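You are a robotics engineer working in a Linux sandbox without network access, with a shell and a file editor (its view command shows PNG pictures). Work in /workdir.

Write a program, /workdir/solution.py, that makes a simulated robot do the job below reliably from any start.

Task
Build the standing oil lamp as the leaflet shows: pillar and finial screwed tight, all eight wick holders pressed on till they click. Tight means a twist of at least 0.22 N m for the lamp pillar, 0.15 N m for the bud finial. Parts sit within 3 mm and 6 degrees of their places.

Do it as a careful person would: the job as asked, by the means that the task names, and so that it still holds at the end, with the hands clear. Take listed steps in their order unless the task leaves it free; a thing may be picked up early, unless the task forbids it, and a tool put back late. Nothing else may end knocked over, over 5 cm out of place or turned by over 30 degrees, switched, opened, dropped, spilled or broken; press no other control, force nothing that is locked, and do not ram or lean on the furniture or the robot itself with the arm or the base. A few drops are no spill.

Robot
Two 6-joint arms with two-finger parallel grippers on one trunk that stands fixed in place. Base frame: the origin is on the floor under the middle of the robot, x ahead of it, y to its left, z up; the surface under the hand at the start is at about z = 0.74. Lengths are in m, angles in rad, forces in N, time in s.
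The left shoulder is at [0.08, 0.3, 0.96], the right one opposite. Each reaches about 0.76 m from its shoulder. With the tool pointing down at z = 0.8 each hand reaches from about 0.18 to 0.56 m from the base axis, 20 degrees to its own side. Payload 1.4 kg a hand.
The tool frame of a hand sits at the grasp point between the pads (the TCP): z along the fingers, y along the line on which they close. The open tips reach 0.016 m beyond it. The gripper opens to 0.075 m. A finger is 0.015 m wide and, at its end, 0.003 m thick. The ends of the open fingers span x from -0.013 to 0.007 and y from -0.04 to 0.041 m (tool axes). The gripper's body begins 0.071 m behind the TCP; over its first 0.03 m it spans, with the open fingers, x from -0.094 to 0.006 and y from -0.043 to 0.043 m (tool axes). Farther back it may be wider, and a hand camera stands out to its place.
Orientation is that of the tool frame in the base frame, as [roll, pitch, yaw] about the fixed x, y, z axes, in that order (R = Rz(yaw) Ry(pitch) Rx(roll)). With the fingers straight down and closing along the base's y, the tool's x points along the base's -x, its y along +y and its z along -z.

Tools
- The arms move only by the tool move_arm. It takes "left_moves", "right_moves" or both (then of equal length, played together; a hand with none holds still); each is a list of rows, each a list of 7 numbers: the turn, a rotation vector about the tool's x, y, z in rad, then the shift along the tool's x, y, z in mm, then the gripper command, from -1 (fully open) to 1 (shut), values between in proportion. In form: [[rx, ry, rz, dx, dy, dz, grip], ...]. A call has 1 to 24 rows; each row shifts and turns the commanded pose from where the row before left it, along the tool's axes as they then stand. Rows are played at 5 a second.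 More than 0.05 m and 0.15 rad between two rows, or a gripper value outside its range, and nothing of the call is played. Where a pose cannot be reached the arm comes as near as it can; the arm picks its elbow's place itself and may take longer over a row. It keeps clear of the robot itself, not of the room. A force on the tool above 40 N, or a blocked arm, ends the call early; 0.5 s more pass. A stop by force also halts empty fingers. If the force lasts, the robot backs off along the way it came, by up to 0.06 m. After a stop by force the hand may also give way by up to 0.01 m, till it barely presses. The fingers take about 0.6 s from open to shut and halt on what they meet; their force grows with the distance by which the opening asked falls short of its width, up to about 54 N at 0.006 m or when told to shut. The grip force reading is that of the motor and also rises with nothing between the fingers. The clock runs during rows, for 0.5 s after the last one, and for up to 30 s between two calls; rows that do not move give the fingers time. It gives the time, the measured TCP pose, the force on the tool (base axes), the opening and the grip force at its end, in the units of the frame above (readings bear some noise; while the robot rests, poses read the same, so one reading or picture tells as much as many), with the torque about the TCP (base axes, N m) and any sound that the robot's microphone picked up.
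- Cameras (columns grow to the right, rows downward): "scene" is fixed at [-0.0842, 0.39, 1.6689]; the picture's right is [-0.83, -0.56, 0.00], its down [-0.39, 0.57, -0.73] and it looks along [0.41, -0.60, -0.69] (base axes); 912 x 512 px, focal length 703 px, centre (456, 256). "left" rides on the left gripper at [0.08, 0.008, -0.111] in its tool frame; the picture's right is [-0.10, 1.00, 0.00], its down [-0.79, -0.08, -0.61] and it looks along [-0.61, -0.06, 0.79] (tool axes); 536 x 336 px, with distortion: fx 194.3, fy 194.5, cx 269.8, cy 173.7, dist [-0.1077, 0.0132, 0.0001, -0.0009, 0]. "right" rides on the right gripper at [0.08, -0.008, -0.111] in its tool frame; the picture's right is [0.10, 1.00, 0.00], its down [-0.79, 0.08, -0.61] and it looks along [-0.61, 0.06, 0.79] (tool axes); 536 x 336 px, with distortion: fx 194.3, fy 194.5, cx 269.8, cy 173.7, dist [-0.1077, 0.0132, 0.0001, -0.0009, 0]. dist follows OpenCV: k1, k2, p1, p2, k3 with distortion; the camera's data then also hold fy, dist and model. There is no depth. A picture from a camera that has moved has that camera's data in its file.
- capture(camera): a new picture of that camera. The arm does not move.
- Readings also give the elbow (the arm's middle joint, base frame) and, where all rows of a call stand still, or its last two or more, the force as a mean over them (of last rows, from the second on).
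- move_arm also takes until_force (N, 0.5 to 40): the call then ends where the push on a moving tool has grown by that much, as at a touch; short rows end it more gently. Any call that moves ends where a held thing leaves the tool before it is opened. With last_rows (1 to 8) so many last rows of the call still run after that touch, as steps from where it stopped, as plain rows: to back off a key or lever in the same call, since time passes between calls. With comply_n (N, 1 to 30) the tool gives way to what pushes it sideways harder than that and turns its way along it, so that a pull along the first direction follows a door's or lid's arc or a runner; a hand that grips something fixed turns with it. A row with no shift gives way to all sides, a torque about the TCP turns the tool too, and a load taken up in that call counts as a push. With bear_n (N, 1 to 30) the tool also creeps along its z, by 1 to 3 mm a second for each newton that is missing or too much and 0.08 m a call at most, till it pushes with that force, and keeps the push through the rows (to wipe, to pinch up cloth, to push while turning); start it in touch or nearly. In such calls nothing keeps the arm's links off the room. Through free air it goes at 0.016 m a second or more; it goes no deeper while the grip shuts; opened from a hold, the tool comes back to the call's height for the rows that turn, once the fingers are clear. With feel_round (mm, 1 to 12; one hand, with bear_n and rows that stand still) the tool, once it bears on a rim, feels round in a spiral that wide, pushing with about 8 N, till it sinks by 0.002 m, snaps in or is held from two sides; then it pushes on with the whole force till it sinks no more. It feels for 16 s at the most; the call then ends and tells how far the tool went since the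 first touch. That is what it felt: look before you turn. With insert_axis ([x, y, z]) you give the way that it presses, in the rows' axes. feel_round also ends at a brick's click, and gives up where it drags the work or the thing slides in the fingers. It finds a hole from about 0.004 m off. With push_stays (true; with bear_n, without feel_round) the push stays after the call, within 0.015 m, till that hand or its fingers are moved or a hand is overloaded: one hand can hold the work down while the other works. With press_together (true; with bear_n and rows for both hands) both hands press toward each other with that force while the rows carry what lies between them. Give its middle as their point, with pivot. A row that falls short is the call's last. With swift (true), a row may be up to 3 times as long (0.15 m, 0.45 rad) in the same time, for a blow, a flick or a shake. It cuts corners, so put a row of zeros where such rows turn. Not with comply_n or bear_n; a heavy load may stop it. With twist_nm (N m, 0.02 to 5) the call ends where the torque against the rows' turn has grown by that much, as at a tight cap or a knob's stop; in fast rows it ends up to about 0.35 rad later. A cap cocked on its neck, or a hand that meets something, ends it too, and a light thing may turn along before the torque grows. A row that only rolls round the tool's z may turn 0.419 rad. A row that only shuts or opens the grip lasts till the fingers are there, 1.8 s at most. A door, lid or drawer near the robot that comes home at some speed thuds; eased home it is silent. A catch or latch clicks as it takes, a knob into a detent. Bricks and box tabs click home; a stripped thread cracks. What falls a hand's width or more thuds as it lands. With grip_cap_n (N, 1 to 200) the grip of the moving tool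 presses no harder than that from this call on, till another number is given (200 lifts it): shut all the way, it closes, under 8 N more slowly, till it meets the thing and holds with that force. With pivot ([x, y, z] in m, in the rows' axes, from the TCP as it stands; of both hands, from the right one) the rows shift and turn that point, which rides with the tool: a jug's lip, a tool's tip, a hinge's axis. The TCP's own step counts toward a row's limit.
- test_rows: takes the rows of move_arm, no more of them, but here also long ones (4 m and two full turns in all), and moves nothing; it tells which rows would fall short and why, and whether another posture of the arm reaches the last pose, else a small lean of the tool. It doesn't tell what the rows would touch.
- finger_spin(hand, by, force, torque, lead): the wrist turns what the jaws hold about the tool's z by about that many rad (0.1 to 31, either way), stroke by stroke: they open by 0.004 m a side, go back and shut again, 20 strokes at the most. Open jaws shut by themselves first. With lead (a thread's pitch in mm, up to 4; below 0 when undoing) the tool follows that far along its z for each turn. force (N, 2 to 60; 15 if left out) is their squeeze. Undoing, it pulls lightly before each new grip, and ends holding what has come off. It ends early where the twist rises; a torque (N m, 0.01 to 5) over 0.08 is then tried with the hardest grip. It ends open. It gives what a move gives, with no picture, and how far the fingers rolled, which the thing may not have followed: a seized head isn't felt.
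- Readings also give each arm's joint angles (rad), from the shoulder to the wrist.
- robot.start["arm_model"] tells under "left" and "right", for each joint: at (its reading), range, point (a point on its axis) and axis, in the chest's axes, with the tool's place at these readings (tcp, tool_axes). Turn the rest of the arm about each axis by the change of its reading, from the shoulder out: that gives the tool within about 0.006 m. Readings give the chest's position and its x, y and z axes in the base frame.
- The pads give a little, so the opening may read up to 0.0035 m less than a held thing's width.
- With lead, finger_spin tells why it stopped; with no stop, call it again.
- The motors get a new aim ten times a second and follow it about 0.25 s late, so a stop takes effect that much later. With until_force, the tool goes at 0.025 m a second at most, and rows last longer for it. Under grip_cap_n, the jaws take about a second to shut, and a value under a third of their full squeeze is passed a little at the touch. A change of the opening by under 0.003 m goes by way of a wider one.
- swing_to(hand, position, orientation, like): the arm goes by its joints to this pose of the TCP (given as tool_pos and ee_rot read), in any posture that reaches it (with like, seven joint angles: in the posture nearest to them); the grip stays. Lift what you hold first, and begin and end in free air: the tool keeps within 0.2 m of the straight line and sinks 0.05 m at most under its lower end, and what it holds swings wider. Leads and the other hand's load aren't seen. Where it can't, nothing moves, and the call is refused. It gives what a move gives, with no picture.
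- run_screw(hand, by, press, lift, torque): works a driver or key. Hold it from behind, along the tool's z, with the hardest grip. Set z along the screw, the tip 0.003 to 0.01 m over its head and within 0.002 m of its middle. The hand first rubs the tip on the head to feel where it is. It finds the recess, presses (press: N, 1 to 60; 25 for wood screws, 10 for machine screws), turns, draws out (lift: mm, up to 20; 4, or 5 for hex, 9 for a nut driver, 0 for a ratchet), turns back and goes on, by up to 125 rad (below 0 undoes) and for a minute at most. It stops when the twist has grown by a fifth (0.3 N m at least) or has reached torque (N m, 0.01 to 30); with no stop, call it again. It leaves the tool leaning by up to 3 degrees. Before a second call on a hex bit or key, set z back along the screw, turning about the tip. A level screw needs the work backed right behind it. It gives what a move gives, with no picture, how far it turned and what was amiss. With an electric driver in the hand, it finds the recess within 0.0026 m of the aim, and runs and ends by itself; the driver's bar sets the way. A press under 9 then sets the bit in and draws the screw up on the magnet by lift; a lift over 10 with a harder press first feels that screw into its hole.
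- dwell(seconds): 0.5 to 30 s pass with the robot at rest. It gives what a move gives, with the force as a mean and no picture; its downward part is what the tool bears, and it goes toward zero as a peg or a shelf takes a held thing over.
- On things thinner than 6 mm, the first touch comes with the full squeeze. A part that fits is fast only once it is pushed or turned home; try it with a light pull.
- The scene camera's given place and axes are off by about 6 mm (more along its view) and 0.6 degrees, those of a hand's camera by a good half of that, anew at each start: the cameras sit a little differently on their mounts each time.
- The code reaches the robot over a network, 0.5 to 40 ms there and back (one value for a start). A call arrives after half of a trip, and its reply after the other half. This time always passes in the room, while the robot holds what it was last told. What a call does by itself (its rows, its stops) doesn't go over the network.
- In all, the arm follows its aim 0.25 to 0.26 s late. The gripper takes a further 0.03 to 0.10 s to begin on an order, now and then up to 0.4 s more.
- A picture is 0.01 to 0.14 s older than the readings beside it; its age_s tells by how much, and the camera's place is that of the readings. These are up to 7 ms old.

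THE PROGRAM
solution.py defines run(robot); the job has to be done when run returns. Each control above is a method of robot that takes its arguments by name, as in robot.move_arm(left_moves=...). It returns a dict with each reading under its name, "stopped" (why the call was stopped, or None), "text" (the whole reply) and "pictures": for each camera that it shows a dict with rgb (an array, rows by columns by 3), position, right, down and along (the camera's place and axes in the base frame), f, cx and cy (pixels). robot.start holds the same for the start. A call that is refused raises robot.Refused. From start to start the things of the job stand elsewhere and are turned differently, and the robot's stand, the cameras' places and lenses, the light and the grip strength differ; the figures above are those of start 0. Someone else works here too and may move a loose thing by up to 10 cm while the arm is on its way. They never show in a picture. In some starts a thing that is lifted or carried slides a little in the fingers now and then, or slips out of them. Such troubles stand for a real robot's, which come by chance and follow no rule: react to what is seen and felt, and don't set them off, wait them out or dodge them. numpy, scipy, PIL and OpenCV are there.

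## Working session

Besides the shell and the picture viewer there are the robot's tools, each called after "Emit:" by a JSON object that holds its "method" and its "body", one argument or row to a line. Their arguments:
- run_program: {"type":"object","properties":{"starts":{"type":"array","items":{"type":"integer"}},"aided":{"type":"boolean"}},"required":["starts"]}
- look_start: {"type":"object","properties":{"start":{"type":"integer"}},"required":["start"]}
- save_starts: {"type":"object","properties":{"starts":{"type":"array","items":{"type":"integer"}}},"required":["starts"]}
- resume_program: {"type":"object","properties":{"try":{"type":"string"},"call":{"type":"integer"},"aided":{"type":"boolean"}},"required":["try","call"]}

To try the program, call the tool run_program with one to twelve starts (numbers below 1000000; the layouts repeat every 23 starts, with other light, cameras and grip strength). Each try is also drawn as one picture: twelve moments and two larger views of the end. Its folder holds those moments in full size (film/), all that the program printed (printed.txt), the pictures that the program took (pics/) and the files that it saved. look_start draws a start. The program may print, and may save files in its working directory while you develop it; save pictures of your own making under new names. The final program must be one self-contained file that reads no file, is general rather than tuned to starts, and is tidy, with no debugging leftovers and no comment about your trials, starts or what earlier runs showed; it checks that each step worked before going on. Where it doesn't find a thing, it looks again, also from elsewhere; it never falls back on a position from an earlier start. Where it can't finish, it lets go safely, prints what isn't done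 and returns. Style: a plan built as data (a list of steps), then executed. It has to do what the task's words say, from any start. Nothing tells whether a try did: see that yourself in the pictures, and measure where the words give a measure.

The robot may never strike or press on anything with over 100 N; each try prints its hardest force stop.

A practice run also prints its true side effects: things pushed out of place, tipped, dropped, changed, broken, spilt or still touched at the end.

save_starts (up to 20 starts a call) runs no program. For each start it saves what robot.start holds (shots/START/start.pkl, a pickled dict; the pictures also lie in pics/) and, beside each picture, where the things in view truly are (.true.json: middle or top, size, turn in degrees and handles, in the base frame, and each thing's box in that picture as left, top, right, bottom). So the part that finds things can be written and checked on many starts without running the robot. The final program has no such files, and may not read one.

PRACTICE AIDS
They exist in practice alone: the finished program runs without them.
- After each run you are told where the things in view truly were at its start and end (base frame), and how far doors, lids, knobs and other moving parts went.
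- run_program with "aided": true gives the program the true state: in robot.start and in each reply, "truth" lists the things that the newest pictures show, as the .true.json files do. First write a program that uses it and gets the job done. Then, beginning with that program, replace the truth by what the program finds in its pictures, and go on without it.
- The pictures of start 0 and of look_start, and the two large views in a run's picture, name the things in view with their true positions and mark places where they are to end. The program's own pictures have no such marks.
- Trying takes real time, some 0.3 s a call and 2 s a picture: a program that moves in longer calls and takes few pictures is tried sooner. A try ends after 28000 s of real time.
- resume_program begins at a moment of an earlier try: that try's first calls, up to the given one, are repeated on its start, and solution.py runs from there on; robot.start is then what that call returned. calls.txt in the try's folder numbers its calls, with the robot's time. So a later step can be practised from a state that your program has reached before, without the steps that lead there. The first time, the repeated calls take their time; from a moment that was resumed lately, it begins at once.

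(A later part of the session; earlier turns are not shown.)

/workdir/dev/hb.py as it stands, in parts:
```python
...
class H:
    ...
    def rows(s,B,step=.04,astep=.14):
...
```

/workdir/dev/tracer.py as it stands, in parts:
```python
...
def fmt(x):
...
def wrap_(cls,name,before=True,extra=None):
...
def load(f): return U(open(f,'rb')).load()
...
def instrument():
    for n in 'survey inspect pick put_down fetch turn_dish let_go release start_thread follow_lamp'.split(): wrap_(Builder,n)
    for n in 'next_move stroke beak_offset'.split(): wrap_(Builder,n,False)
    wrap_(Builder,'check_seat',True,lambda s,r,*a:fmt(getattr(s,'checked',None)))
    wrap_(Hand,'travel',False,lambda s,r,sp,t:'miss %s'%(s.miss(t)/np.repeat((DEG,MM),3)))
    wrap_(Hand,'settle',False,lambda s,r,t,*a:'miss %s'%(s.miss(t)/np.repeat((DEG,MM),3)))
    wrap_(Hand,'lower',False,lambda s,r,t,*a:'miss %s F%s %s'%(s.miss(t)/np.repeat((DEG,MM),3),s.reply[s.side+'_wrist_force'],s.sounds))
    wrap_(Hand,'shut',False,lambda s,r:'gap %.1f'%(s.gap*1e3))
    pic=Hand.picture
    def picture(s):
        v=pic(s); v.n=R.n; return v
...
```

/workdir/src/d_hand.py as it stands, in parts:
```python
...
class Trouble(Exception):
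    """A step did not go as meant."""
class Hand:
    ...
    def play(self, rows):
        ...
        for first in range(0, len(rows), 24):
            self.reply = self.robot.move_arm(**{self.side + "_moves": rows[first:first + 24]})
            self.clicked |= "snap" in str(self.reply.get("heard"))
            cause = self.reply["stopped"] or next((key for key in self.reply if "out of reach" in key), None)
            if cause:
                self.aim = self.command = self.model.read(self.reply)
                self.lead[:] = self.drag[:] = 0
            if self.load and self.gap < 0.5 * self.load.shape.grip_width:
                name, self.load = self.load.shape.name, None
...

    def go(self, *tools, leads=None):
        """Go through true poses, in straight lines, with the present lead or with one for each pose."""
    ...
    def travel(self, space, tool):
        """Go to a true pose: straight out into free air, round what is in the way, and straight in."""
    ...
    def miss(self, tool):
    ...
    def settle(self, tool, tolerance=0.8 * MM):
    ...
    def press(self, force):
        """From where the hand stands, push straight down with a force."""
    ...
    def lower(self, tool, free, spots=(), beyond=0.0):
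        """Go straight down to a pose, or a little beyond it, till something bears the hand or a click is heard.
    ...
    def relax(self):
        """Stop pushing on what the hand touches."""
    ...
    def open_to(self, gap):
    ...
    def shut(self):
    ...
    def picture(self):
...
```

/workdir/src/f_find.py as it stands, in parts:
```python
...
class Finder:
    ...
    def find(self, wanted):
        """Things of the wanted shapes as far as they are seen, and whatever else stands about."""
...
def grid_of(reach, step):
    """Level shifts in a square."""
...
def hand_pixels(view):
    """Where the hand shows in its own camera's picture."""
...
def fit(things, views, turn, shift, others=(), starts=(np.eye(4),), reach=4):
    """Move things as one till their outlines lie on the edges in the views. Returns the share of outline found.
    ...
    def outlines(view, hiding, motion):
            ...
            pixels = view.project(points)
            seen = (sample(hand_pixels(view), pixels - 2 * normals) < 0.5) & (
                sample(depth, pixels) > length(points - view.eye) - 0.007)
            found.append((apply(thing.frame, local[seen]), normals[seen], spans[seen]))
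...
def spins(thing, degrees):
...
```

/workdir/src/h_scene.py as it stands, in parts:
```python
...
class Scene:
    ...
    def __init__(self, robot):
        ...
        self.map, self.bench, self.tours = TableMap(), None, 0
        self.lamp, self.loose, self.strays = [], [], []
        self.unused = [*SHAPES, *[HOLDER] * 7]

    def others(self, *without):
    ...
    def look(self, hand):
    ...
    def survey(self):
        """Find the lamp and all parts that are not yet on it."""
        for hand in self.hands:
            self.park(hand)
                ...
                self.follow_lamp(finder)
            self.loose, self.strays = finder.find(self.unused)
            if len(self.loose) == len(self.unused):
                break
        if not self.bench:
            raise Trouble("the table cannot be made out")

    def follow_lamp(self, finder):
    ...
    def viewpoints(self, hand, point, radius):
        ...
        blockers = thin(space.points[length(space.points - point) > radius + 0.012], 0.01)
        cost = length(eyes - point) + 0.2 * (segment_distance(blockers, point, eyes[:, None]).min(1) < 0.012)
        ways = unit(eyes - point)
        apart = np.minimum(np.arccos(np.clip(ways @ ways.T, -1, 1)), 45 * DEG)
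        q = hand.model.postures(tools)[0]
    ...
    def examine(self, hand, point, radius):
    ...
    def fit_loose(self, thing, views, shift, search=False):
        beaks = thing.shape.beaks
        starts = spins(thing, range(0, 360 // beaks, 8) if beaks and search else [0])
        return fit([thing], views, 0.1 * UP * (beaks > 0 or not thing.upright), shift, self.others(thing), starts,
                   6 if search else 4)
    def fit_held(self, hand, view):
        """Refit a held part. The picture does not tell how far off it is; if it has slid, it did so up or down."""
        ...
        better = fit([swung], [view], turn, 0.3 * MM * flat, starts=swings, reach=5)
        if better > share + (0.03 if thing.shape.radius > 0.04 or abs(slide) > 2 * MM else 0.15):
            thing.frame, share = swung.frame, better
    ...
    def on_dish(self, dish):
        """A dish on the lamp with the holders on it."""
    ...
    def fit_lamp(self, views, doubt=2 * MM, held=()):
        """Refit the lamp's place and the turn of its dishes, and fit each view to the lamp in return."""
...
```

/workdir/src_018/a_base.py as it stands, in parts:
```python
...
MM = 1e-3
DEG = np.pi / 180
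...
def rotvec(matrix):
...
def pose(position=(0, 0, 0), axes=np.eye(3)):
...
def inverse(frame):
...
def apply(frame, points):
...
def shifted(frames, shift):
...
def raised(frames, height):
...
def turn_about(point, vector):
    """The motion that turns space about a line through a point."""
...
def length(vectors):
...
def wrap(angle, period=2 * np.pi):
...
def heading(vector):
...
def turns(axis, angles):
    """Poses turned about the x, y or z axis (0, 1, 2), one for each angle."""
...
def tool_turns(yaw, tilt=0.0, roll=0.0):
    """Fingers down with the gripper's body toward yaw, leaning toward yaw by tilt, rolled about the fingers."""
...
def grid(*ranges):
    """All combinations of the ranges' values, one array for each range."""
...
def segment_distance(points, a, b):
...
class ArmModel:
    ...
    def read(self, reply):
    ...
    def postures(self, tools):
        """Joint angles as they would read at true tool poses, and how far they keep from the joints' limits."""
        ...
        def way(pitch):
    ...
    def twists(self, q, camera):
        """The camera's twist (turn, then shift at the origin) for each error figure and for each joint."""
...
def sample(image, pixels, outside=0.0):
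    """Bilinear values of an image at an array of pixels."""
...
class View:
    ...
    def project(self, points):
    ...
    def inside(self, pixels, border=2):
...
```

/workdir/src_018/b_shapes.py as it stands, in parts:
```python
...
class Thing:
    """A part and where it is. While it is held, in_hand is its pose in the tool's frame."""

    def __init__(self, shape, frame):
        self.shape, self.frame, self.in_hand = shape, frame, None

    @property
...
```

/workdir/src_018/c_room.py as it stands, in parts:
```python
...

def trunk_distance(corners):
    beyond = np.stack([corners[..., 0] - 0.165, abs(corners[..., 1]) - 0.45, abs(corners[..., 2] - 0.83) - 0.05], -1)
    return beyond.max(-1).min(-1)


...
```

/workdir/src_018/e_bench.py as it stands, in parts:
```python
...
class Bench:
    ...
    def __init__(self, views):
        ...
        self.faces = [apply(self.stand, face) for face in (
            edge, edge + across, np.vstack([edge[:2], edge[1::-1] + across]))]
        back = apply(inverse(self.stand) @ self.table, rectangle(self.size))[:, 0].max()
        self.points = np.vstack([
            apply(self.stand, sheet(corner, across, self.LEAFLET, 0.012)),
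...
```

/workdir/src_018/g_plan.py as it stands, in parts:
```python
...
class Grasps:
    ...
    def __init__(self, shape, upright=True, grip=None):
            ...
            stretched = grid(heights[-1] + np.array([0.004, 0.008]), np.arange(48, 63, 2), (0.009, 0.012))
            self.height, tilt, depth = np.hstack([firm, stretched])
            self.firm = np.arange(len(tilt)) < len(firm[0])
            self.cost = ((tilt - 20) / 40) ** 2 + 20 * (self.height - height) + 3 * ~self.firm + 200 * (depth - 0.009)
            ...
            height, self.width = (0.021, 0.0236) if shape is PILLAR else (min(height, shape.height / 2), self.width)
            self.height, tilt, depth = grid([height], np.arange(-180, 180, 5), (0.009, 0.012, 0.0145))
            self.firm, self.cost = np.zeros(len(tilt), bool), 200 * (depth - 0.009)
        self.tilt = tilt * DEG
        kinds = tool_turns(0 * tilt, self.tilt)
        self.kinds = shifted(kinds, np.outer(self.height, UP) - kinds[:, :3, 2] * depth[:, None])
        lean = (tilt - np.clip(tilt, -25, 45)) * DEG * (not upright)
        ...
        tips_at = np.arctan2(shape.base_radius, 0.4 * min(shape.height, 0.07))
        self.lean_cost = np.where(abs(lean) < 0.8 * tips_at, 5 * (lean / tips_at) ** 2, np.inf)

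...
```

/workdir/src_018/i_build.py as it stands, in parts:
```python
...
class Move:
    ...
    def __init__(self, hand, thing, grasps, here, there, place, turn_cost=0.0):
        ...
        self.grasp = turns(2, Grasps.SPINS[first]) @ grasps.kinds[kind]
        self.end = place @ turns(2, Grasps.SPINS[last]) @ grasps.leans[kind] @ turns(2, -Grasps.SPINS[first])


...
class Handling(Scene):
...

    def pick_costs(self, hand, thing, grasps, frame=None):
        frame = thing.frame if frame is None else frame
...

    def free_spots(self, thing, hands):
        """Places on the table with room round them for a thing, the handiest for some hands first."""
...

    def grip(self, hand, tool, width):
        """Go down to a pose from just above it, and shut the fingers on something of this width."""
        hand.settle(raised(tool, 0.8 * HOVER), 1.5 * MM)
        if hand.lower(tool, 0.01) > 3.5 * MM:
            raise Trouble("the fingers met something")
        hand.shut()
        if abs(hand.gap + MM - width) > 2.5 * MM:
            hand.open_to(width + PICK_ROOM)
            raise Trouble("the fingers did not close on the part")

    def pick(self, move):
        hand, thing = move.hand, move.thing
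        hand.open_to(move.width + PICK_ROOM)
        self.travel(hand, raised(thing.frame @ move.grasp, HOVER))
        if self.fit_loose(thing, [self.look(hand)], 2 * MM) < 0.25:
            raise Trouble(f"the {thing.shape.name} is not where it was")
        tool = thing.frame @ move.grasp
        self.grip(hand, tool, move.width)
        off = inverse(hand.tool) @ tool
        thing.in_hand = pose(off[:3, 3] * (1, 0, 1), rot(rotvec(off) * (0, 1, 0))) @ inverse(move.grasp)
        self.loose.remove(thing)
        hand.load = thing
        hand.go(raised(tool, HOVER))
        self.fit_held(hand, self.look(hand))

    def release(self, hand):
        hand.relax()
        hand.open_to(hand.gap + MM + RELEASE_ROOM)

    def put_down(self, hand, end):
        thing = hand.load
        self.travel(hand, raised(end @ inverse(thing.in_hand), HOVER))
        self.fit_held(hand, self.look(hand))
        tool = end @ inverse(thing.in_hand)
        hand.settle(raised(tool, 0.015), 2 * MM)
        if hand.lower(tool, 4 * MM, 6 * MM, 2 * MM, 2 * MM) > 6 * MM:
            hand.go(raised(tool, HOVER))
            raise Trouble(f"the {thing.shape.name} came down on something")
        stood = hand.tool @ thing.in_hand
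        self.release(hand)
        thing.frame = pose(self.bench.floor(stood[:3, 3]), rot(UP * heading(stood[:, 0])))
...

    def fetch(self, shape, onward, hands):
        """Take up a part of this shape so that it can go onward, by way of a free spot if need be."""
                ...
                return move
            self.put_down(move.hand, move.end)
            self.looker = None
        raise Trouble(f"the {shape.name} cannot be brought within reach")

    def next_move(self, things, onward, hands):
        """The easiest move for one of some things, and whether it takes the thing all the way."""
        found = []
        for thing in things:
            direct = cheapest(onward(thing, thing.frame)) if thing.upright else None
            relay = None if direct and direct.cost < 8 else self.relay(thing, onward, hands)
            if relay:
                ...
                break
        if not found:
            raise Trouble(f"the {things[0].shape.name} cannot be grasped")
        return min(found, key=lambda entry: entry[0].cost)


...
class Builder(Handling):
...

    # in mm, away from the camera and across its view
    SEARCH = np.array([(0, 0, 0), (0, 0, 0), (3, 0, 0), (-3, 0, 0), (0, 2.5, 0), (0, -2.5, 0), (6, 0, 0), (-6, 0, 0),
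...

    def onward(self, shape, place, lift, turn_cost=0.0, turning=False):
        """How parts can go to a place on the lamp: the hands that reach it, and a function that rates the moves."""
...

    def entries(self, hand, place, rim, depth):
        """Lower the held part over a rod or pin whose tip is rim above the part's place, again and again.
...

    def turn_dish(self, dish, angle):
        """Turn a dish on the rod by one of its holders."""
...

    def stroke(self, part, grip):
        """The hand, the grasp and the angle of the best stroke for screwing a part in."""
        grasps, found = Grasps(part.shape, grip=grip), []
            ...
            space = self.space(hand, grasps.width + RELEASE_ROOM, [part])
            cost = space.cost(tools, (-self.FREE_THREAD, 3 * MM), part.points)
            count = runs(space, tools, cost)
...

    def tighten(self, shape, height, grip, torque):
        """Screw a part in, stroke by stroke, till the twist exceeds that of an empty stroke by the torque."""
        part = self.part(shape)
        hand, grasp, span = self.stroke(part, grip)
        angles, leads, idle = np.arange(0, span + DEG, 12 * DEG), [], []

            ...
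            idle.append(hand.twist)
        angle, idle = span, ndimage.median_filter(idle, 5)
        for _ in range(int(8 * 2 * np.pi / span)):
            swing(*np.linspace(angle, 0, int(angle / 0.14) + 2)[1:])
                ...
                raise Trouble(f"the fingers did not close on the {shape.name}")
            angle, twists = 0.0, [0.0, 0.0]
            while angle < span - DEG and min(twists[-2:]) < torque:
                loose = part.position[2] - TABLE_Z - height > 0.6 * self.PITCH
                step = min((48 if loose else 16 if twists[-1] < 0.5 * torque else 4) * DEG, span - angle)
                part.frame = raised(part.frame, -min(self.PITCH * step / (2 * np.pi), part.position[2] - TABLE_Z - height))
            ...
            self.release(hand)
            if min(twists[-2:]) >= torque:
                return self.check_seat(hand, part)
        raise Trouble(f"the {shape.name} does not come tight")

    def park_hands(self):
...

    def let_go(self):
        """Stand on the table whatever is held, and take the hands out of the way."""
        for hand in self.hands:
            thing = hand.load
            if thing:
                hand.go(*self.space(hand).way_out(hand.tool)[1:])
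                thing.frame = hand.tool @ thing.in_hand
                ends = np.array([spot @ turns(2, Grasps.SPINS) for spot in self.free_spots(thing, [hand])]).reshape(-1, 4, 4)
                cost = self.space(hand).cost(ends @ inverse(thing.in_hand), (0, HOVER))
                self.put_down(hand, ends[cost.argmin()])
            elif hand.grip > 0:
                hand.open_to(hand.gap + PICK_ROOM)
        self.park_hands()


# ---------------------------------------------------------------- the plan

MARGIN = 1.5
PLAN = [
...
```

```bash
cd /workdir; cat > /tmp/edit1.py <<'EOF'
import re
def sub(path, old, new):
    s=open(path).read(); assert s.count(old)==1,(path,old,s.count(old)); open(path,'w').write(s.replace(old,new))
sub('src/c_room.py','''def trunk_distance(corners):
    beyond = np.stack([corners[..., 0] - 0.165, abs(corners[..., 1]) - 0.45, abs(corners[..., 2] - 0.83) - 0.05], -1)
    return beyond.max(-1).min(-1)
''','''TRUNK_MIDDLE, TRUNK_SIZE = np.array([0.0, 0.0, 0.83]), np.array([0.33, 0.9, 0.1])


def trunk_distance(corners):
    return (abs(corners - TRUNK_MIDDLE) - TRUNK_SIZE / 2).max(-1).min(-1)


def behind_trunk(eyes, points):
    return trunk_distance(np.linspace(eyes, points, 24, axis=-2)) < 0.003
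''')
sub('src/e_bench.py','''            edge, edge + across, np.vstack([edge[:2], edge[1::-1] + across]))]
''','''            edge, edge + across, np.vstack([edge[:2], edge[1::-1] + across]))]
        self.faces.append(TRUNK_MIDDLE + rectangle(TRUNK_SIZE[:2], TRUNK_SIZE[2] / 2))
''')
sub('src/f_find.py','''            seen = (sample(hand_pixels(view), pixels - 2 * normals) < 0.5) & (
''','''            seen = (sample(hand_pixels(view), pixels - 2 * normals) < 0.5) & ~behind_trunk(view.eye, points) & (
''')
sub('src/h_scene.py','''        cost = length(eyes - point) + 0.2 * (segment_distance(blockers, point, eyes[:, None]).min(1) < 0.012)
''','''        cost = length(eyes - point) + 0.2 * (segment_distance(blockers, point, eyes[:, None]).min(1) < 0.012)
        cost += 0.5 * behind_trunk(eyes, point - (radius, 0, 0.01))
''')
sub('src/h_scene.py','''(0.03 if thing.shape.radius > 0.04 or abs(slide) > 2 * MM else 0.15)''','''(0.04 if max(2 * thing.shape.radius, thing.shape.height) > 0.08 else 0.12)''')
sub('src/h_scene.py','''        self.lamp, self.loose, self.strays = [], [], []
''','''        self.lamp, self.loose, self.strays, self.doubted = [], [], [], None
''')
sub('src/h_scene.py','''        """Find the lamp and all parts that are not yet on it."""
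''','''        """Find the lamp and all parts that are not yet on it. A doubted part of the lamp may be among them."""
''')
sub('src/h_scene.py','''            self.loose, self.strays = finder.find(self.unused)
            if len(self.loose) == len(self.unused):
                break
        if not self.bench:
            raise Trouble("the table cannot be made out")
''','''            self.loose, self.strays = finder.find(self.unused + [part.shape for part in self.lamp if part is self.doubted])
            if len(self.loose) > len(self.unused):
                self.lamp.remove(self.doubted)
                self.unused.append(self.doubted.shape)
            if len(self.loose) == len(self.unused):
                break
        if not self.bench:
            raise Trouble("the table cannot be made out")
        self.doubted = None
''')
sub('src/d_hand.py','''            self.reply = self.robot.move_arm(**{self.side + "_moves": rows[first:first + 24]})
            self.clicked |= "snap" in str(self.reply.get("heard"))
            cause = self.reply["stopped"] or next((key for key in self.reply if "out of reach" in key), None)
''','''            try:
                self.reply = self.robot.move_arm(**{self.side + "_moves": rows[first:first + 24]})
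                cause = self.reply["stopped"] or next((key for key in self.reply if "out of reach" in key), None)
            except self.robot.Refused as refusal:
                cause = str(refusal)
            self.clicked |= "snap" in str(self.reply.get("heard"))
''')
s=open('src/i_build.py').read()
def cut(a,b,new):
    global s
    i=s.index(a); j=s.index(b,i); s=s[:i]+new+s[j:]
cut('    def pick_costs','    def free_spots','''    looker = None

    def pick_costs(self, hand, thing, grasps, frame=None):
        frame = thing.frame if frame is None else frame
        space, tools = self.space(hand, grasps.width + PICK_ROOM, [thing]), grasps.tools(frame)
        blind = behind_trunk((raised(tools, HOVER) @ hand.model.mount)[..., :3, 3], frame[:3, 3])
        return grasps.cost[:, None] + 2 * blind + space.cost(tools, (0, HOVER), apply(frame, thing.shape.cloud))

''')
cut('    def grip(','    def fetch(','''    def grip(self, hand, tool, width):
        """Go down to a pose from just above it, and shut the fingers on something of this width."""
        hand.settle(raised(tool, 0.8 * HOVER), 1.5 * MM)
        height = hand.lower(tool, 0.0, spots=[-2 * MM])
        if height > 3.5 * MM:
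            raise Trouble("the fingers met something")
        if length(hand.miss(raised(tool, height))[3:]) > MM:
            hand.settle(raised(tool, max(height, 0.0)), MM)
        hand.shut()
        if abs(hand.gap + MM - width) > 2.5 * MM:
            hand.open_to(width + PICK_ROOM)
            raise Trouble("the fingers did not close on the part")

    def pick(self, move):
        hand, thing = move.hand, move.thing
        hand.open_to(move.width + PICK_ROOM)
        self.travel(hand, raised(thing.frame @ move.grasp, HOVER))
        view = self.look(hand)
        if not behind_trunk(view.eye, thing.position) and self.fit_loose(thing, [view], np.full(3, 0.7 * MM)) < 0.25:
            raise Trouble(f"the {thing.shape.name} is not where it was")
        tool = thing.frame @ move.grasp
        self.grip(hand, tool, move.width)
        off = inverse(hand.tool) @ tool
        thing.in_hand = pose(off[:3, 3] * (1, 0, 1), rot(rotvec(off) * (0, 1, 0))) @ inverse(move.grasp)
        self.loose.remove(thing)
        hand.load = thing
        hand.go(raised(tool, HOVER))
        self.fit_held(hand, self.look(hand))

    def carry(self, hand, frame):
        """Bring the held part to a pose. Before the last stretch, see whether it has slid in the fingers."""
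        self.travel(hand, self.space(hand).way_out(frame @ inverse(hand.load.in_hand))[-1])
        self.fit_held(hand, self.look(hand))
        self.travel(hand, frame @ inverse(hand.load.in_hand))

    def release(self, hand):
        hand.relax()
        hand.open_to(hand.gap + MM + RELEASE_ROOM)

    def put_down(self, hand, end):
        thing = hand.load
        self.carry(hand, raised(end, HOVER))
        tool = end @ inverse(thing.in_hand)
        hand.settle(raised(tool, 0.8 * HOVER), 2 * MM)
        height = hand.lower(tool, 6 * MM, spots=[0.0], beyond=0.01)
        frame = hand.tool @ thing.in_hand
        self.release(hand)
        if thing.shape.rests_upright(end):
            frame = pose(self.bench.floor(frame[:3, 3]), rot(UP * heading(frame[:, 0])))
        thing.frame = frame
        self.loose.append(thing)
        hand.go(raised(hand.tool, HOVER))
        if height > 6 * MM:
            raise Trouble(f"the {thing.shape.name} came down on something")

'''.replace('thing.shape.rests_upright(end)','frame[2, 2] > 0.8'))
cut('    # in mm, away from the camera','    def onward(','''    PITCH = 1.25 * MM

''')
cut('    def entries(','    def turn_dish(','''    def pecks(self, hand, place, rim, first_across=0.0):
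        """Lower the held part over a rod or pin, again and again, each time where its hole is then likeliest to be.

        place is a function, since the part's place may shift with each look at the lamp; the tip of the rod is rim
        above it. Each time the tool's pose for that place is given out, with the height at which the hand ended.
        """
        part, offsets = hand.load, grid_of(8 * MM, 0.5 * MM)
        belief = np.exp(-0.5 * length(offsets / (2.5 * MM, 1.2 * MM, 1)) ** 2) + 0.03 * np.exp(-length(offsets) / (4 * MM))
        catches = length(offsets - offsets[:, None]) < 1.3 * MM
        self.carry(hand, raised(place(), rim + self.OVER_TIP))
        for k in range(18):
            if k % 3 == 2 or k == 0:
                view = self.look_at_lamp(hand)
                axes = turns(2, heading(part.position - view.eye))[:3, :3]
            aim = place() @ inverse(part.in_hand)
            aside = first_across * aim[:3, 1] * (k == 0)
            tool = shifted(aim, axes @ offsets[np.argmax(catches @ belief)] + aside)
            hand.settle(raised(tool, rim + 0.01))
            height = hand.lower(tool, rim + 3 * MM, spots=[rim, 0.0], beyond=6 * MM)
            tried = -hand.miss(aim)[3:] @ axes
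            yield tool, height
            belief[length((offsets - tried)[:, :2]) < 1.4 * MM] *= 0.15
            hand.go(raised(tool, max(height, rim) + self.OVER_TIP))
        raise Trouble(f"the {part.shape.name} does not go on")

    def bring(self, shape, height, turning=False):
        """Take up a part for the rod. Returns the hand, a function for the part's place, and the rod's tip above it."""
        rod = self.part(PILLAR if PILLAR not in self.unused else FOOT)
        rim = rod.position[2] + rod.shape.height - TABLE_Z - height
        aligned = shape is THREE_DISH
        turn_cost = np.where(np.arange(len(Grasps.SPINS)) % 2 * aligned, np.inf, 0.0)
        reference = self.part(FIVE_DISH if aligned else FOOT)
        moves, costs = self.onward(shape, self.seat(height, reference.yaw), rim + self.OVER_TIP, turn_cost, turning)
        if not costs:
            raise Trouble("no hand reaches the lamp")
        move = self.fetch(shape, moves, list(costs))
        yaw = heading(move.end[:, 0]) - reference.yaw
        return move.hand, lambda: self.seat(height, yaw + reference.yaw), rim

    def slide_on(self, shape, height):
        """Slide a part down the rod till it rests on the one below."""
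        if shape not in self.unused:
            return
        hand, place, rim = self.bring(shape, height)
        for tool, ended in self.pecks(hand, place, rim):
            for force in (8, 12):
                if 5 * MM < ended < rim - 8 * MM:
                    hand.press(force)
                    ended = hand.lower(tool, np.inf, spots=[0.0], beyond=6 * MM)
            if ended < 5 * MM:
                return self.leave_on(hand, place())

    def start_thread(self, shape, height):
        """Set a part on the rod's thread, at this height, and turn it a little way in."""
        hand, place, rim = self.bring(shape, height, turning=True)
        touches = [-np.inf]
        for tool, _ in self.pecks(hand, place, rim, first_across=7 * MM):
            touches.append(hand.model.read(hand.reply)[2, 3])
            if touches[-1] < max(touches) - 2.3 * MM:
                break
        part, tool = hand.load, raised(hand.tool, -1.5 * MM)
        axis = (tool @ part.in_hand)[:3, 3]
        arc = np.array([turn_about(axis, -UP * angle) @ tool for angle in np.arange(1, 13) * 7.5 * DEG])
        free = Space(hand.model, self.space(hand).points, hand.gap).room_at(arc) > 2 * MM
        hand.go(*arc[:np.cumprod(free).sum()])
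        self.leave_on(hand, place())

    def leave_on(self, hand, frame):
        """Let go of the held part on the lamp, back off, and see that it sits there."""
        part = hand.load
        self.release(hand)
        self.join(part, frame)
        self.doubted = part
        self.check_seat(hand, part)
        self.doubted = None

    def check_seat(self, hand, part):
        def sits(views):
            seen = Thing(part.shape, part.frame)
            share = fit([seen], views, (0, 0, 0), (0, 0, 3 * MM), self.others(part))
            return share > 0.25 and abs(seen.position[2] - part.position[2]) < 2.5 * MM

        hand.go(*self.space(hand).way_out(hand.tool)[1:])
        if not sits([self.look_at_lamp(hand)]):
            views = self.examine(hand, part.middle, part.shape.radius)
            self.fit_lamp(views)
            if not sits(views):
                raise Trouble(f"the {part.shape.name} is not seen in its place")

    def press_holder(self, shape, number):
        """Press a holder on a free pin of a dish, the furthest that a hand can serve."""
        dish = self.part(shape)
        for _ in range(4):
            taken = [part.position for part in self.on_dish(dish)]
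            if len(taken) > number:
                return
            pins = [pin for pin in shape.pins if length(apply(dish.frame, pin) - taken).min() > 0.01]
            base = min((hand.model.base for hand in self.hands), key=lambda base: length(base - dish.position))
            pins.sort(key=lambda pin: -length(apply(dish.frame, pin) - base))
            for pin in pins:
                moves, costs = self.onward(HOLDER, pose(apply(dish.frame, pin)), 0.01 + self.OVER_TIP)
                if costs and min(cost.min() for cost in costs.values()) < 5:
                    return self.press_on(self.fetch(HOLDER, moves, list(costs)), dish, pin)
            away = wrap(heading(base - dish.position) - heading(apply(dish.frame, pins[-1]) - dish.position))
            self.turn_dish(dish, np.sign(away) * 48 * DEG)
        raise Trouble("no hand reaches the pin")

    def press_on(self, move, dish, pin):
        hand = move.hand

        def place():
            return pose(apply(dish.frame, pin), move.end[:3, :3])

        for _ in self.pecks(hand, place, 6 * MM):
            for force in (9, 12, 15):
                hand.press(force)
                if hand.clicked:
                    return self.leave_on(hand, place())

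''')
s=s.replace('''    PITCH = 1.25 * MM

''','''    PITCH, OVER_TIP = 1.25 * MM, 0.014

''')
s=s.replace('''    def stroke(self, part, grip):
        """The hand, the grasp and the angle of the best stroke for screwing a part in."""''','''    def stroke(self, part, grip, height):
        """The hand, the grasp and the angle of the best stroke for screwing a part down to a height."""''')
s=s.replace('(-self.FREE_THREAD, 3 * MM)','(TABLE_Z + height - part.position[2], 3 * MM)')
s=s.replace('''    def tighten(self, shape, height, grip, torque):
        """Screw a part in, stroke by stroke, till the twist exceeds that of an empty stroke by the torque."""
        part = self.part(shape)
        hand, grasp, span = self.stroke(part, grip)
''','''    def screw_on(self, shape, height, thread, grip, torque):
        """Screw a part on, stroke by stroke, till the twist exceeds that of an empty stroke by the torque."""
        if shape in self.unused:
            self.start_thread(shape, height + thread)
        part = self.part(shape)
        hand, grasp, span = self.stroke(part, grip, height)
''')
s=s.replace('''        angle, idle = span, ndimage.median_filter(idle, 5)
''','''        angle, idle, twists = span, ndimage.median_filter(idle, 5), [0.0]
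''')
s=s.replace('''            angle, twists = 0.0, [0.0, 0.0]
''','''            angle, snug, twists = 0.0, min(twists[-2:]) > 0.6 * torque, [0.0, 0.0]
''')
s=s.replace('''(48 if loose else 16 if twists[-1] < 0.5 * torque else 4)''','''(4 if snug or twists[-1] > 0.5 * torque else 48 if loose else 16)''')
s=s.replace('''            if min(twists[-2:]) >= torque:
                return self.check_seat(hand, part)
''','''            if min(twists[-2:]) >= torque:
                part.frame = self.seat(height, part.yaw)
                return self.check_seat(hand, part)
''')
s=s.replace('''            if thing:
                hand.go(*self.space(hand).way_out(hand.tool)[1:])
                thing.frame = hand.tool @ thing.in_hand
''','''            if thing:
                thing.frame = hand.tool @ thing.in_hand
                under = [part.points[:, 2].max() for part in self.lamp if length((part.position - thing.position)[:2]) < 0.01]
                hand.go(raised(hand.tool, max(max(under, default=0.0) - thing.position[2], 0.0) + self.OVER_TIP))
''')
i=s.index('MARGIN = 1.5')
s=s[:i]+'''MARGIN, ATTEMPTS = 1.5, 5
PLAN = [
    ("find the foot", Builder.find_foot),
    ("slide the drip plate on", Builder.slide_on, DRIP_PLATE, 0.032),
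    ("slide the knop on", Builder.slide_on, KNOP, 0.056),
    ("slide the ribbed ring on", Builder.slide_on, RING, 0.086),
    ("screw the pillar tight", Builder.screw_on, PILLAR, 0.104, 5 * MM, (0.0386, 0.0344), 0.22 * MARGIN),
    ("slide the five-beaked dish on", Builder.slide_on, FIVE_DISH, 0.144),
    *[(f"press holder {k} on the five-beaked dish", Builder.press_holder, FIVE_DISH, k) for k in range(1, 6)],
    ("slide the baluster on", Builder.slide_on, BALUSTER, 0.168),
    ("slide the three-beaked dish on", Builder.slide_on, THREE_DISH, 0.2),
    *[(f"press holder {k} on the three-beaked dish", Builder.press_holder, THREE_DISH, k) for k in range(1, 4)],
    ("bring the beaks in line", Builder.align_dishes),
    ("screw the finial tight", Builder.screw_on, FINIAL, 0.222, 6 * MM, (0.025, 0.026), 0.15 * MARGIN),
    ("take the hands away", Builder.park_hands),
]
'''
open('src/i_build.py','w').write(s)
sub('dev/tracer.py',"s.reply[s.side+'_wrist_force'],s.sounds))","s.reply[s.side+'_wrist_force'],'CLICK' if s.clicked else ''))\n    wrap_(Hand,'press',False,lambda s,r,f:'z %.1f F%s'%(s.reply[s.side+'_tool_pos'][2]*1e3,s.reply[s.side+'_wrist_force']))")
sub('dev/tracer.py',"    wrap_(Builder,'check_seat',True,lambda s,r,*a:fmt(getattr(s,'checked',None)))\n","    wrap_(Builder,'check_seat'); wrap_(Builder,'carry')\n")
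sub('dev/tracer.py',"    for n in 'next_move stroke beak_offset'.split(): wrap_(Builder,n,False)\n","""    for n in 'next_move stroke'.split(): wrap_(Builder,n,False)
    wrap_(Builder,'beak_offset',False,lambda s,r:'%.1f deg; truth %s'%(r/DEG,[(x['name'][:5],x['yaw']) for x in R.truth or [] if 'beaked' in x['name']]))
""")
sub('dev/tracer.py',"""    def picture(s):""","""    def picture(s):""")
EOF
python3 /tmp/edit1.py && cd src && OMP_NUM_THREADS=1 python3 -c "import i_build" && sed -n '/def relay/,/return cheapest/p' i_build.py | head -3; cat ../dev/rel.py | head -40
```

```text
    def relay(self, thing, onward=None, hands=()):
        """A move that stands a thing on a free spot, from which it can go onward."""
        grasps, found = Grasps(thing.shape, thing.upright), []
import sys,glob; sys.path.insert(0,'/workdir/dev')
from tracer import *
from feas import NAMES
for run in sys.argv[1:]:
  for n in sorted(int(f.split('/')[-1][:-4]) for f in glob.glob(f'runs/{run}/ov/*.pkl')):
    v,before,after,truth=load(f'runs/{run}/ov/{n}.pkl'); s,f,h=after[-1]
    if h is None or abs(inverse(v.tool)@f-h).max()>.004 or not truth: continue
    foot=[F for S,F,_ in after if S is FOOT][0][:3,3]
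    if length((f[:3,3]-foot)[:2])>.06: continue
    tf=[t for t in truth if t["name"] in NAMES and NAMES[t['name']] in(FOOT,DRIP_PLATE,KNOP,PILLAR,RING) and t['foot_top_z'][0]<.85 and length(np.array(t['centre'][:2])-foot[:2])<.04 and NAMES[t['name']] is not s]
    th=[t for t in truth if NAMES.get(t["name"]) is s]
    if not tf or not th or s.beaks: continue
    c=np.mean([t['centre'][:2] for t in tf],0); mine=apply(f,UP*s.height/2)-foot
    t=min(th,key=lambda t:length(np.array(t['centre'])-np.r_[c,.74]-mine)); true=np.array(t['centre'])-np.r_[c,.74]
    ray=unit(f[:3,3]-v.eye); out=unit(ray*(1,1,0)); e=(mine-true)*1e3
    print(run[:3],n,s.name[:5],'err',e,'out %.1f across %.1f'%(e@out,e@np.cross(UP,out)),'ray %.0f'%(np.arccos(-ray[2])/DEG),'tilt true',t['tilt'],'mine %.1f'%(np.arccos(min(1,f[2,2]))/DEG))
```

```bash
cd /workdir; sed -i 's/            if k % 3 == 2 or k == 0:/            if k % 3 == 1 or k == 0:/' src/i_build.py; cat > dev/lying.py <<'EOF'
import sys; sys.path.insert(0,'/workdir/dev')
from tracer import *
k,n,b=load(sys.argv[1]); b.doubted=None
for h in b.hands: h.load=None
print([fmt(t)+('' if t.upright else ' LY%s'%np.round(t.frame[:3,2],2)) for t in b.loose])
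for t in b.loose:
    if t.upright: continue
    g=Grasps(t.shape,False); h=b.hands[0]
    t0=time.time(); c=b.pick_costs(h,t,g); print('t',time.time()-t0)
    for kind in range(len(g.tilt)):
        if np.isfinite(c[kind].min()): print('tilt %.0f depth%d cost %.1f spin %d lean %.1f'%(g.tilt[kind]/DEG,kind%3,c[kind].min(),c[kind].argmin(),g.lean_cost[kind]),end=' | ')
    tools=g.tools(t.frame); q,m=h.model.postures(tools.reshape(-1,4,4)); own=own_clearance(h.model,q,.024).reshape(c.shape); m=m.reshape(c.shape)
    print()
    for kind in range(len(g.tilt)):
        if kind%3==1 and np.isfinite(g.lean_cost[kind]):
            ok=(m[kind]>1.5*DEG); 
            if ok.any(): print('tilt %.0f best own %.1f'%(g.tilt[kind]/DEG,1e3*own[kind][ok].max()),end=' | ')
EOF
OMP_NUM_THREADS=1 python3 dev/lying.py runs/018_start2/fail.pkl
```

```text
['finial@[ 276.  -715.2  740. ]/0', 'wick h@[ 230.2 -383.   746.8]/160 LY[-0.9  0.3  0. ]']
t 0.12289738655090332

tilt -45 best own -23.9 | tilt -40 best own -21.5 | tilt -35 best own -22.5 | tilt -30 best own -25.2 | tilt -25 best own -30.1 | tilt -20 best own -34.2 | tilt -15 best own -34.8 | tilt -10 best own -35.8 | tilt -5 best own -36.9 | tilt 0 best own -37.9 | tilt 5 best own -38.9 | tilt 10 best own -39.9 | tilt 15 best own -40.9 | tilt 20 best own -41.9 | tilt 25 best own -42.8 | tilt 30 best own -42.1 | tilt 35 best own -41.1 | tilt 40 best own -40.0 | tilt 45 best own -38.9 | tilt 50 best own -36.4 | tilt 55 best own -28.1 | tilt 60 best own -28.6 | tilt 65 best own -26.7 | 
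```

```bash
cd /workdir; cat >> dev/lying.py <<'EOF'
    print(); print(h.model.limits/DEG, h.model.base)
    for yawoff in (-60,-45,-30,-15,0,15,30,45,60,90):
        tl=turn_about(t.middle,UP*yawoff*DEG)@tools; q,m=h.model.postures(tl.reshape(-1,4,4)); own=own_clearance(h.model,q,.024).reshape(c.shape); m=m.reshape(c.shape)
        own[m<1.5*DEG]=-1; kind,sp=np.unravel_index(own.argmax(),own.shape)
        print(yawoff,'best own %.1f tilt %.0f spin %d margin %.1f'%(1e3*own.max(),g.tilt[kind]/DEG,sp,m[kind,sp]/DEG),'z',np.round(tl[kind,sp][:3,2],2),'x',np.round(tl[kind,sp][:3,0],2),q.reshape(c.shape+(6,))[kind,sp]/DEG)
EOF
OMP_NUM_THREADS=1 python3 dev/lying.py runs/018_start2/fail.pkl | tail -17; python3 - <<'EOF'
import pickle
t=pickle.load(open('/workdir/runs/018_start2/truth0.pkl','rb'))
print([(x['centre'],x['tilt']) for x in t if 'wick' in x['name']])
import glob
fs=sorted(glob.glob('/workdir/runs/018_start2/truth*.pkl'))
for k in (1,5,8,12,15,16):
    try: t=pickle.load(open('/workdir/runs/018_start2/truth%d.pkl'%k,'rb'))
    except: continue
    print(k,[(x['centre'],x['tilt'],x['yaw']) for x in t if 'wick' in x['name'] and x['tilt']>10])
EOF
```

```text
tilt -45 best own -23.9 | tilt -40 best own -21.5 | tilt -35 best own -22.5 | tilt -30 best own -25.2 | tilt -25 best own -30.1 | tilt -20 best own -34.2 | tilt -15 best own -34.8 | tilt -10 best own -35.8 | tilt -5 best own -36.9 | tilt 0 best own -37.9 | tilt 5 best own -38.9 | tilt 10 best own -39.9 | tilt 15 best own -40.9 | tilt 20 best own -41.9 | tilt 25 best own -42.8 | tilt 30 best own -42.1 | tilt 35 best own -41.1 | tilt 40 best own -40.0 | tilt 45 best own -38.9 | tilt 50 best own -36.4 | tilt 55 best own -28.1 | tilt 60 best own -28.6 | tilt 65 best own -26.7 | 
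[[-148.  173.]
 [ -88.  118.]
 [   2.  175.]
 [ -88.   88.]
 [   2.  178.]
 [-118.  118.]] [ 0.1 -0.3  1. ]
-60 best own 6.6 tilt -90 spin 15 margin 24.6 z [ 0. -0. -1.] x [-0.2  1.  -0. ] [-35.5  11.9 150.4  15.3  90.4  40.9]
-45 best own 4.6 tilt -105 spin 15 margin 39.4 z [-0.1  0.2 -1. ] x [-0.4  0.9  0.3] [-38.3  26.1 135.6  29.4  84.   22.5]
-30 best own 4.6 tilt -105 spin 15 margin 41.8 z [-0.2  0.2 -1. ] x [-0.6  0.7  0.3] [-33.4  27.5 133.2  31.3  86.4  12.7]
-15 best own 4.6 tilt -105 spin 15 margin 43.0 z [-0.2  0.1 -1. ] x [-0.8  0.6  0.3] [-28.4  28.2 132.   32.3  88.9   3. ]
0 best own 4.6 tilt -105 spin 15 margin 43.0 z [-0.2  0.1 -1. ] x [-0.9  0.3  0.3] [-23.3  28.3 132.   32.4  91.4  -6.6]
15 best own 4.6 tilt -105 spin 15 margin 41.9 z [-0.3  0.  -1. ] x [-1.   0.1  0.3] [-18.2  27.7 133.1  31.5  93.9 -16.2]
30 best own 4.6 tilt -105 spin 15 margin 39.7 z [-0.2 -0.  -1. ] x [-0.9 -0.2  0.3] [-13.3  26.5 135.3  29.6  96.3 -26.1]
45 best own 4.6 tilt -105 spin 15 margin 36.4 z [-0.2 -0.1 -1. ] x [-0.9 -0.4  0.3] [ -8.6  24.6 138.6  26.9  98.6 -36.2]
60 best own 5.3 tilt -100 spin 15 margin 28.8 z [-0.1 -0.1 -1. ] x [-0.8 -0.6  0.2] [ -7.   18.  146.2  20.2  97.5 -50.1]
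90 best own 6.6 tilt -90 spin 15 margin 17.9 z [-0.  0. -1.] x [-0.3 -0.9 -0. ] [-11.1   7.  157.1  13.7  90.1 -84.7]
[([0.227, -0.152, 0.755], 0), ([0.216, -0.39, 0.755], 0), ([0.328, -0.463, 0.747], 90), ([0.257, -0.182, 0.755], 0), ([0.295, -0.157, 0.755], 0), ([0.382, -0.535, 0.755], 0), ([0.23, -0.378, 0.747], 90)]
1 [([0.328, -0.463, 0.747], 90, 178.0), ([0.23, -0.378, 0.747], 90, 75.0)]
5 [([0.328, -0.463, 0.747], 90, 178.0), ([0.23, -0.378, 0.747], 90, 75.0)]
8 [([0.328, -0.463, 0.747], 90, 178.0), ([0.23, -0.378, 0.747], 90, 75.0)]
12 [([0.328, -0.463, 0.747], 90, 178.0), ([0.23, -0.378, 0.747], 90, 75.0)]
15 [([0.328, -0.463, 0.747], 90, 178.0), ([0.23, -0.378, 0.747], 90, 75.0)]
16 [([0.23, -0.378, 0.747], 90, 75.0)]
```

```bash
cd /workdir; cat > dev/lying.py <<'EOF'
import sys; sys.path.insert(0,'/workdir/dev')
from tracer import *
k,n,b=load(sys.argv[1]); b.doubted=None
for h in b.hands: h.load=None
print([fmt(t) for t in b.strays], b.bench.board[:3,3], heading(b.bench.board[:,0])/DEG)
for t in b.loose:
    if t.upright: continue
    g=Grasps(t.shape,False); h=b.hands[0]; tools=g.tools(t.frame); sp=b.space(h,g.width+PICK_ROOM,[t])
    for lift in (0,HOVER):
        q,m=h.model.postures(raised(tools,lift).reshape(-1,4,4)); own=own_clearance(h.model,q,sp.gap)
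        if lift==0: idx=np.nonzero((m>1.5*DEG)&(own>0.002))[0]
        print(lift,[(int(g.tilt[i//30]/DEG),i%30) for i in idx][:8]); print(own[idx][:8]*1e3, clearance(h.model,q[idx],sp.gap,t.points)[:8]*1e3, clearance(h.model,q[idx],sp.gap,sp.points)[:8]*1e3, m[idx][:8]/DEG)
    c=b.pick_costs(h,t,g); print(c.min())
EOF
OMP_NUM_THREADS=1 python3 dev/lying.py runs/018_start2/fail.pkl
```

```text
[] [ 0.3 -0.4  0.7] -1.5
0 [(-125, np.int64(15)), (-119, np.int64(15)), (-115, np.int64(15)), (-110, np.int64(15)), (-105, np.int64(15)), (-105, np.int64(15))]
[2.3 2.9 3.4 4.  2.2 4.6] [4.6 4.7 4.7 4.7 4.7 4.6] [-7.2 -4.1 -2.4 -2.4 -2.4 -1.4] [34.7 39.9 45.1 48.1 42.8 43. ]
0.03 [(-125, np.int64(15)), (-119, np.int64(15)), (-115, np.int64(15)), (-110, np.int64(15)), (-105, np.int64(15)), (-105, np.int64(15))]
[32.3 32.9 33.4 29.6 13.7 14.4] [19.3 19.7 19.8 21.  18.7 21.3] [-1.8  2.   4.1  7.5 11.6 12.7] [29.8 34.5 39.2 43.9 43.9 44.2]
inf
```

```bash
cd /workdir; cat > /tmp/edit2.py <<'EOF'
exec(open('/tmp/edit1.py').read().split("sub('src/c_room.py'")[0])
sub('src/g_plan.py','''            self.height, tilt, depth = np.hstack([firm, stretched])
''','''            (self.height, tilt, depth), skew = np.hstack([firm, stretched]), 0.0
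''')
sub('src/g_plan.py','''            self.height, tilt, depth = grid([height], np.arange(-180, 180, 5), (0.009, 0.012, 0.0145))
            self.firm, self.cost = np.zeros(len(tilt), bool), 200 * (depth - 0.009)
        self.tilt = tilt * DEG
        kinds = tool_turns(0 * tilt, self.tilt)
''','''            self.height, tilt, depth, skew = grid([height], np.arange(-180, 180, 5), (0.009, 0.012, 0.0145), (0, -25, 25))
            self.firm, self.cost = np.zeros(len(tilt), bool), 200 * (depth - 0.009) + 0.1 * abs(skew)
        self.tilt = tilt * DEG
        kinds = turns(0, skew * DEG) @ tool_turns(0 * tilt, self.tilt)
''')
sub('src/g_plan.py','''np.where(abs(lean) < 0.8 * tips_at, 5''','''np.where((abs(lean) < 0.8 * tips_at) & (skew == 0), 5''')
sub('src/h_scene.py','''        starts = spins(thing, range(0, 360 // beaks, 8) if beaks and search else [0])
''','''        angles = range(0, 360 // beaks, 8) if beaks else [0] if thing.upright else (0, -12, 12, -24, 24)
        starts = spins(thing, angles if search else [0])
''')
sub('src/b_shapes.py','''"""A part and where it is. While it is held, in_hand is its pose in the tool's frame."""

    def __init__(self, shape, frame):
        self.shape, self.frame, self.in_hand = shape, frame, None
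''','''"""A part and where it is. While it is held, in_hand is its pose in the tool's frame, and rest is how it stood."""

    def __init__(self, shape, frame):
        self.shape, self.frame, self.in_hand, self.rest = shape, frame, None, None
''')
sub('src/i_build.py','''        self.loose.remove(thing)
        hand.load = thing
''','''        thing.rest = shifted(thing.frame, -self.bench.floor(thing.middle))
        self.loose.remove(thing)
        hand.load = thing
''')
sub('src/i_build.py','''    def fetch(self''','''    def set_aside(self, hand):
        """Put the held part down on a free spot, as it stood or lay before."""
        thing, space = hand.load, Space(hand.model, self.space(hand).points, hand.gap + RELEASE_ROOM)
        ends = np.vstack([spot @ turns(2, Grasps.SPINS) @ thing.rest for spot in self.free_spots(thing, [hand])])
        tools = ends @ inverse(thing.in_hand)
        self.put_down(hand, ends[space.cost(tools, (4 * MM, HOVER)).argmin()])

    def fetch(self''')
sub('src/i_build.py','''            self.put_down(move.hand, move.end)
            self.looker = None
''','''            if move.end is None:
                self.set_aside(move.hand)
            else:
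                self.put_down(move.hand, move.end)
            self.looker = None
''')
sub('src/i_build.py','''        if not found:
            raise Trouble(f"the {things[0].shape.name} cannot be grasped")
        return min(found, key=lambda entry: entry[0].cost)
''','''        return min(found, key=lambda entry: entry[0].cost) if found else (self.any_move(things), False)

    def any_move(self, things):
        """A move without an end, which only takes one of some things out of where it is."""
        grasps = {thing: Grasps(thing.shape, thing.upright) for thing in things}
        costs = {(hand, thing): self.pick_costs(hand, thing, grasps[thing]) for hand in self.hands for thing in things}
        move = cheapest(Move(hand, thing, grasps[thing], cost, cost, None) for (hand, thing), cost in costs.items())
        if not move:
            raise Trouble(f"the {things[0].shape.name} cannot be grasped")
        return move
''')
sub('src/i_build.py','''        self.end = place @ turns(2, Grasps.SPINS[last]) @ grasps.leans[kind] @ turns(2, -Grasps.SPINS[first])
''','''        turn = turns(2, Grasps.SPINS[last]) @ grasps.leans[kind] @ turns(2, -Grasps.SPINS[first])
        self.end = None if place is None else place @ turn
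''')
s=open('src/i_build.py').read()
i=s.index('    def let_go'); j=s.index('# ---------------------------------------------------------------- the plan')
s=s[:i]+'''    def let_go(self):
        """Put whatever is held on the table, and take the hands out of the way."""
        for hand in self.hands:
            if hand.load:
                bottom = (hand.tool @ hand.load.in_hand)[:3, 3]
                tops = [part.points[:, 2].max() for part in self.lamp if length((part.position - bottom)[:2]) < 0.01]
                if max(tops, default=0.0) > bottom[2]:
                    hand.go(raised(hand.tool, max(tops) - bottom[2] + self.OVER_TIP))
                self.set_aside(hand)
            elif hand.grip > 0:
                hand.open_to(hand.gap + PICK_ROOM)
        self.park_hands()


'''+s[j:]
open('src/i_build.py','w').write(s)
EOF
python3 /tmp/edit2.py; cat > dev/lying.py <<'EOF'
import sys; sys.path.insert(0,'/workdir/dev')
from tracer import *
k,n,b=load(sys.argv[1]); b.doubted=None
for h in b.hands: h.load=None
t=[t for t in b.loose if not t.upright][0]
t0=time.time(); m=b.any_move([t]); print(fmt(m),time.time()-t0, (t.frame@m.grasp)[:3,:3].round(2).tolist())
h=m.hand; t.in_hand=inverse(m.grasp); t.rest=shifted(t.frame,-b.bench.floor(t.middle))
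space=Space(h.model,b.space(h,None,[t]).points,.021)
ends=np.vstack([spot@turns(2,Grasps.SPINS)@t.rest for spot in b.free_spots(t,[h])]); c=space.cost(ends@inverse(t.in_hand),(4*MM,HOVER))
g=Grasps(t.shape,False)
for i in list(np.argsort(c)[:5])+list(range(0,30,3)):
    print(i,'%.1f'%c[i],fmt(ends[i]),ends[i][:3,2].round(2).tolist(),'standup %.1f'%(b.pick_costs(h,t,g,ends[i])+g.lean_cost[:,None]).min())
EOF
OMP_NUM_THREADS=1 python3 dev/lying.py runs/018_start2/fail.pkl
```

```text
Traceback (most recent call last):
  File "/workdir/dev/lying.py", line 6, in <module>
    t0=time.time(); m=b.any_move([t]); print(fmt(m),time.time()-t0, (t.frame@m.grasp)[:3,:3].round(2).tolist())
                      ~~~~~~~~~~^^^^^
  File "/workdir/src/i_build.py", line 172, in any_move
    raise Trouble(f"the {things[0].shape.name} cannot be grasped")
d_hand.Trouble: the wick holder cannot be grasped
```

```bash
cd /workdir; cat > dev/lying2.py <<'EOF'
import sys; sys.path.insert(0,'/workdir/dev')
from tracer import *
k,n,b=load(sys.argv[1]); b.doubted=None
for h in b.hands: h.load=None
t=[t for t in b.loose if not t.upright][0]; h=b.hands[0]
print(b.bench.board[:3,3]*1e3, inset(b.bench.board,Bench.BOARD,t.position)*1e3, t.middle*1e3)
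sp=b.space(h,.0237,[t])
for height in (.009,.013,.017):
  for skew in (0,-15,15,-25,25,-40,40,-60,60):
    tilt,depth=grid(np.arange(-180,180,5)*DEG,(.009,.012,.0145)); kinds=turns(0,skew*DEG)@tool_turns(0*tilt,tilt)
    kinds=shifted(kinds,height*UP-kinds[:,:3,2]*depth[:,None]); tools=(t.frame@turns(2,np.array([0,np.pi]))@kinds[:,None]).reshape(-1,4,4)
    res=[]
    for lift in (0,HOVER):
        q,m=h.model.postures(raised(tools,lift)); own=own_clearance(h.model,q,sp.gap); own[m<1.5*DEG]=-1
        cl=np.full(len(q),-1.); ok=own>0; cl[ok]=clearance(h.model,q[ok],sp.gap,sp.points); res+=[own-.001,cl]
    r=np.min(res,0); i=r.argmax(); print('h%d s%d: %.1f t%d d%d'%(height*1e3,skew,r[i]*1e3,tilt[i//2]/DEG,depth[i//2]*1e3),end=' | ')
  print()
EOF
OMP_NUM_THREADS=1 python3 dev/lying2.py runs/018_start2/fail.pkl; ls runs/018_start2/pics | tail -30 | tr '\n' ' '
```

```text
[ 279.3 -351.8  740. ] -5.257106840861406 [ 218.  -378.6  746.9]
h9 s0: -1.8 t-100 d14 | h9 s-15: -3.3 t-105 d12 | h9 s15: -13.9 t-100 d14 | h9 s-25: -2.6 t-105 d14 | h9 s25: -21.2 t-100 d14 | h9 s-40: -2.6 t-105 d14 | h9 s40: -18.9 t-100 d14 | h9 s-60: -3.2 t-45 d14 | h9 s60: -3.3 t90 d12 | 
h13 s0: -1.4 t-105 d14 | h13 s-15: -2.6 t-105 d14 | h13 s15: -21.7 t-110 d12 | h13 s-25: -2.4 t-105 d14 | h13 s25: -18.1 t-100 d14 | h13 s-40: -2.4 t-105 d14 | h13 s40: -15.4 t-100 d14 | h13 s-60: 0.6 t-70 d14 | h13 s60: -9.2 t-100 d14 | 
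h17 s0: -1.4 t-110 d14 | h17 s-15: -2.4 t-110 d14 | h17 s15: -21.3 t-105 d12 | h17 s-25: -3.2 t-105 d14 | h17 s25: -14.7 t-100 d14 | h17 s-40: -1.9 t-100 d14 | h17 s40: -11.9 t-100 d14 | h17 s-60: 2.3 t-90 d14 | h17 s60: -6.1 t-100 d14 | 
865_right.json 865_right.png 880_right.json 880_right.png 888_right.json 888_right.png 911_right.json 911_right.png 913_right.json 913_right.png 915_right.json 915_right.png 921_right.json 921_right.png 934_right.json 934_right.png 940_right.json 940_right.png 965_right.json 965_right.png 967_right.json 967_right.png 969_right.json 969_right.png 976_right.json 976_right.png 989_right.json 989_right.png 993_right.json 993_right.png 
```

```bash
cd /workdir; cat > dev/lying3.py <<'EOF'
import sys,glob; sys.path.insert(0,'/workdir/dev')
from tracer import *
k,n,b=load(sys.argv[1]); t=[t for t in b.loose if not t.upright][0]
best=[]
for f in glob.glob('runs/018_start2/ov/*.pkl'):
    v=load(f)[0]
    if v.inside(v.project(t.middle),40) and not behind_trunk(v.eye,t.middle): best.append((length(v.eye-t.middle),f))
best.sort(); ims=[]
for d,f in best[:2]:
    v=load(f)[0]; im=np.uint8(v.rgb[...,::-1]).copy()
    for p in v.project(apply(b.bench.board,rectangle(Bench.BOARD,.012))): cv2.circle(im,tuple(np.int32(p)),2,(0,0,255),-1)
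    for p in v.project(TRUNK_MIDDLE+np.array([(.165,y,.05) for y in np.arange(-.45,.451,.02)])): cv2.circle(im,tuple(np.int32(p)),2,(255,0,255),-1)
    ims.append(im); print(d,f)
cv2.imwrite('view/t.png',np.hstack(ims))
EOF
OMP_NUM_THREADS=1 python3 dev/lying3.py runs/018_start2/fail.pkl
```

```text
0.17198366650781657 runs/018_start2/ov/915.pkl
0.1890067482940333 runs/018_start2/ov/513.pkl
```

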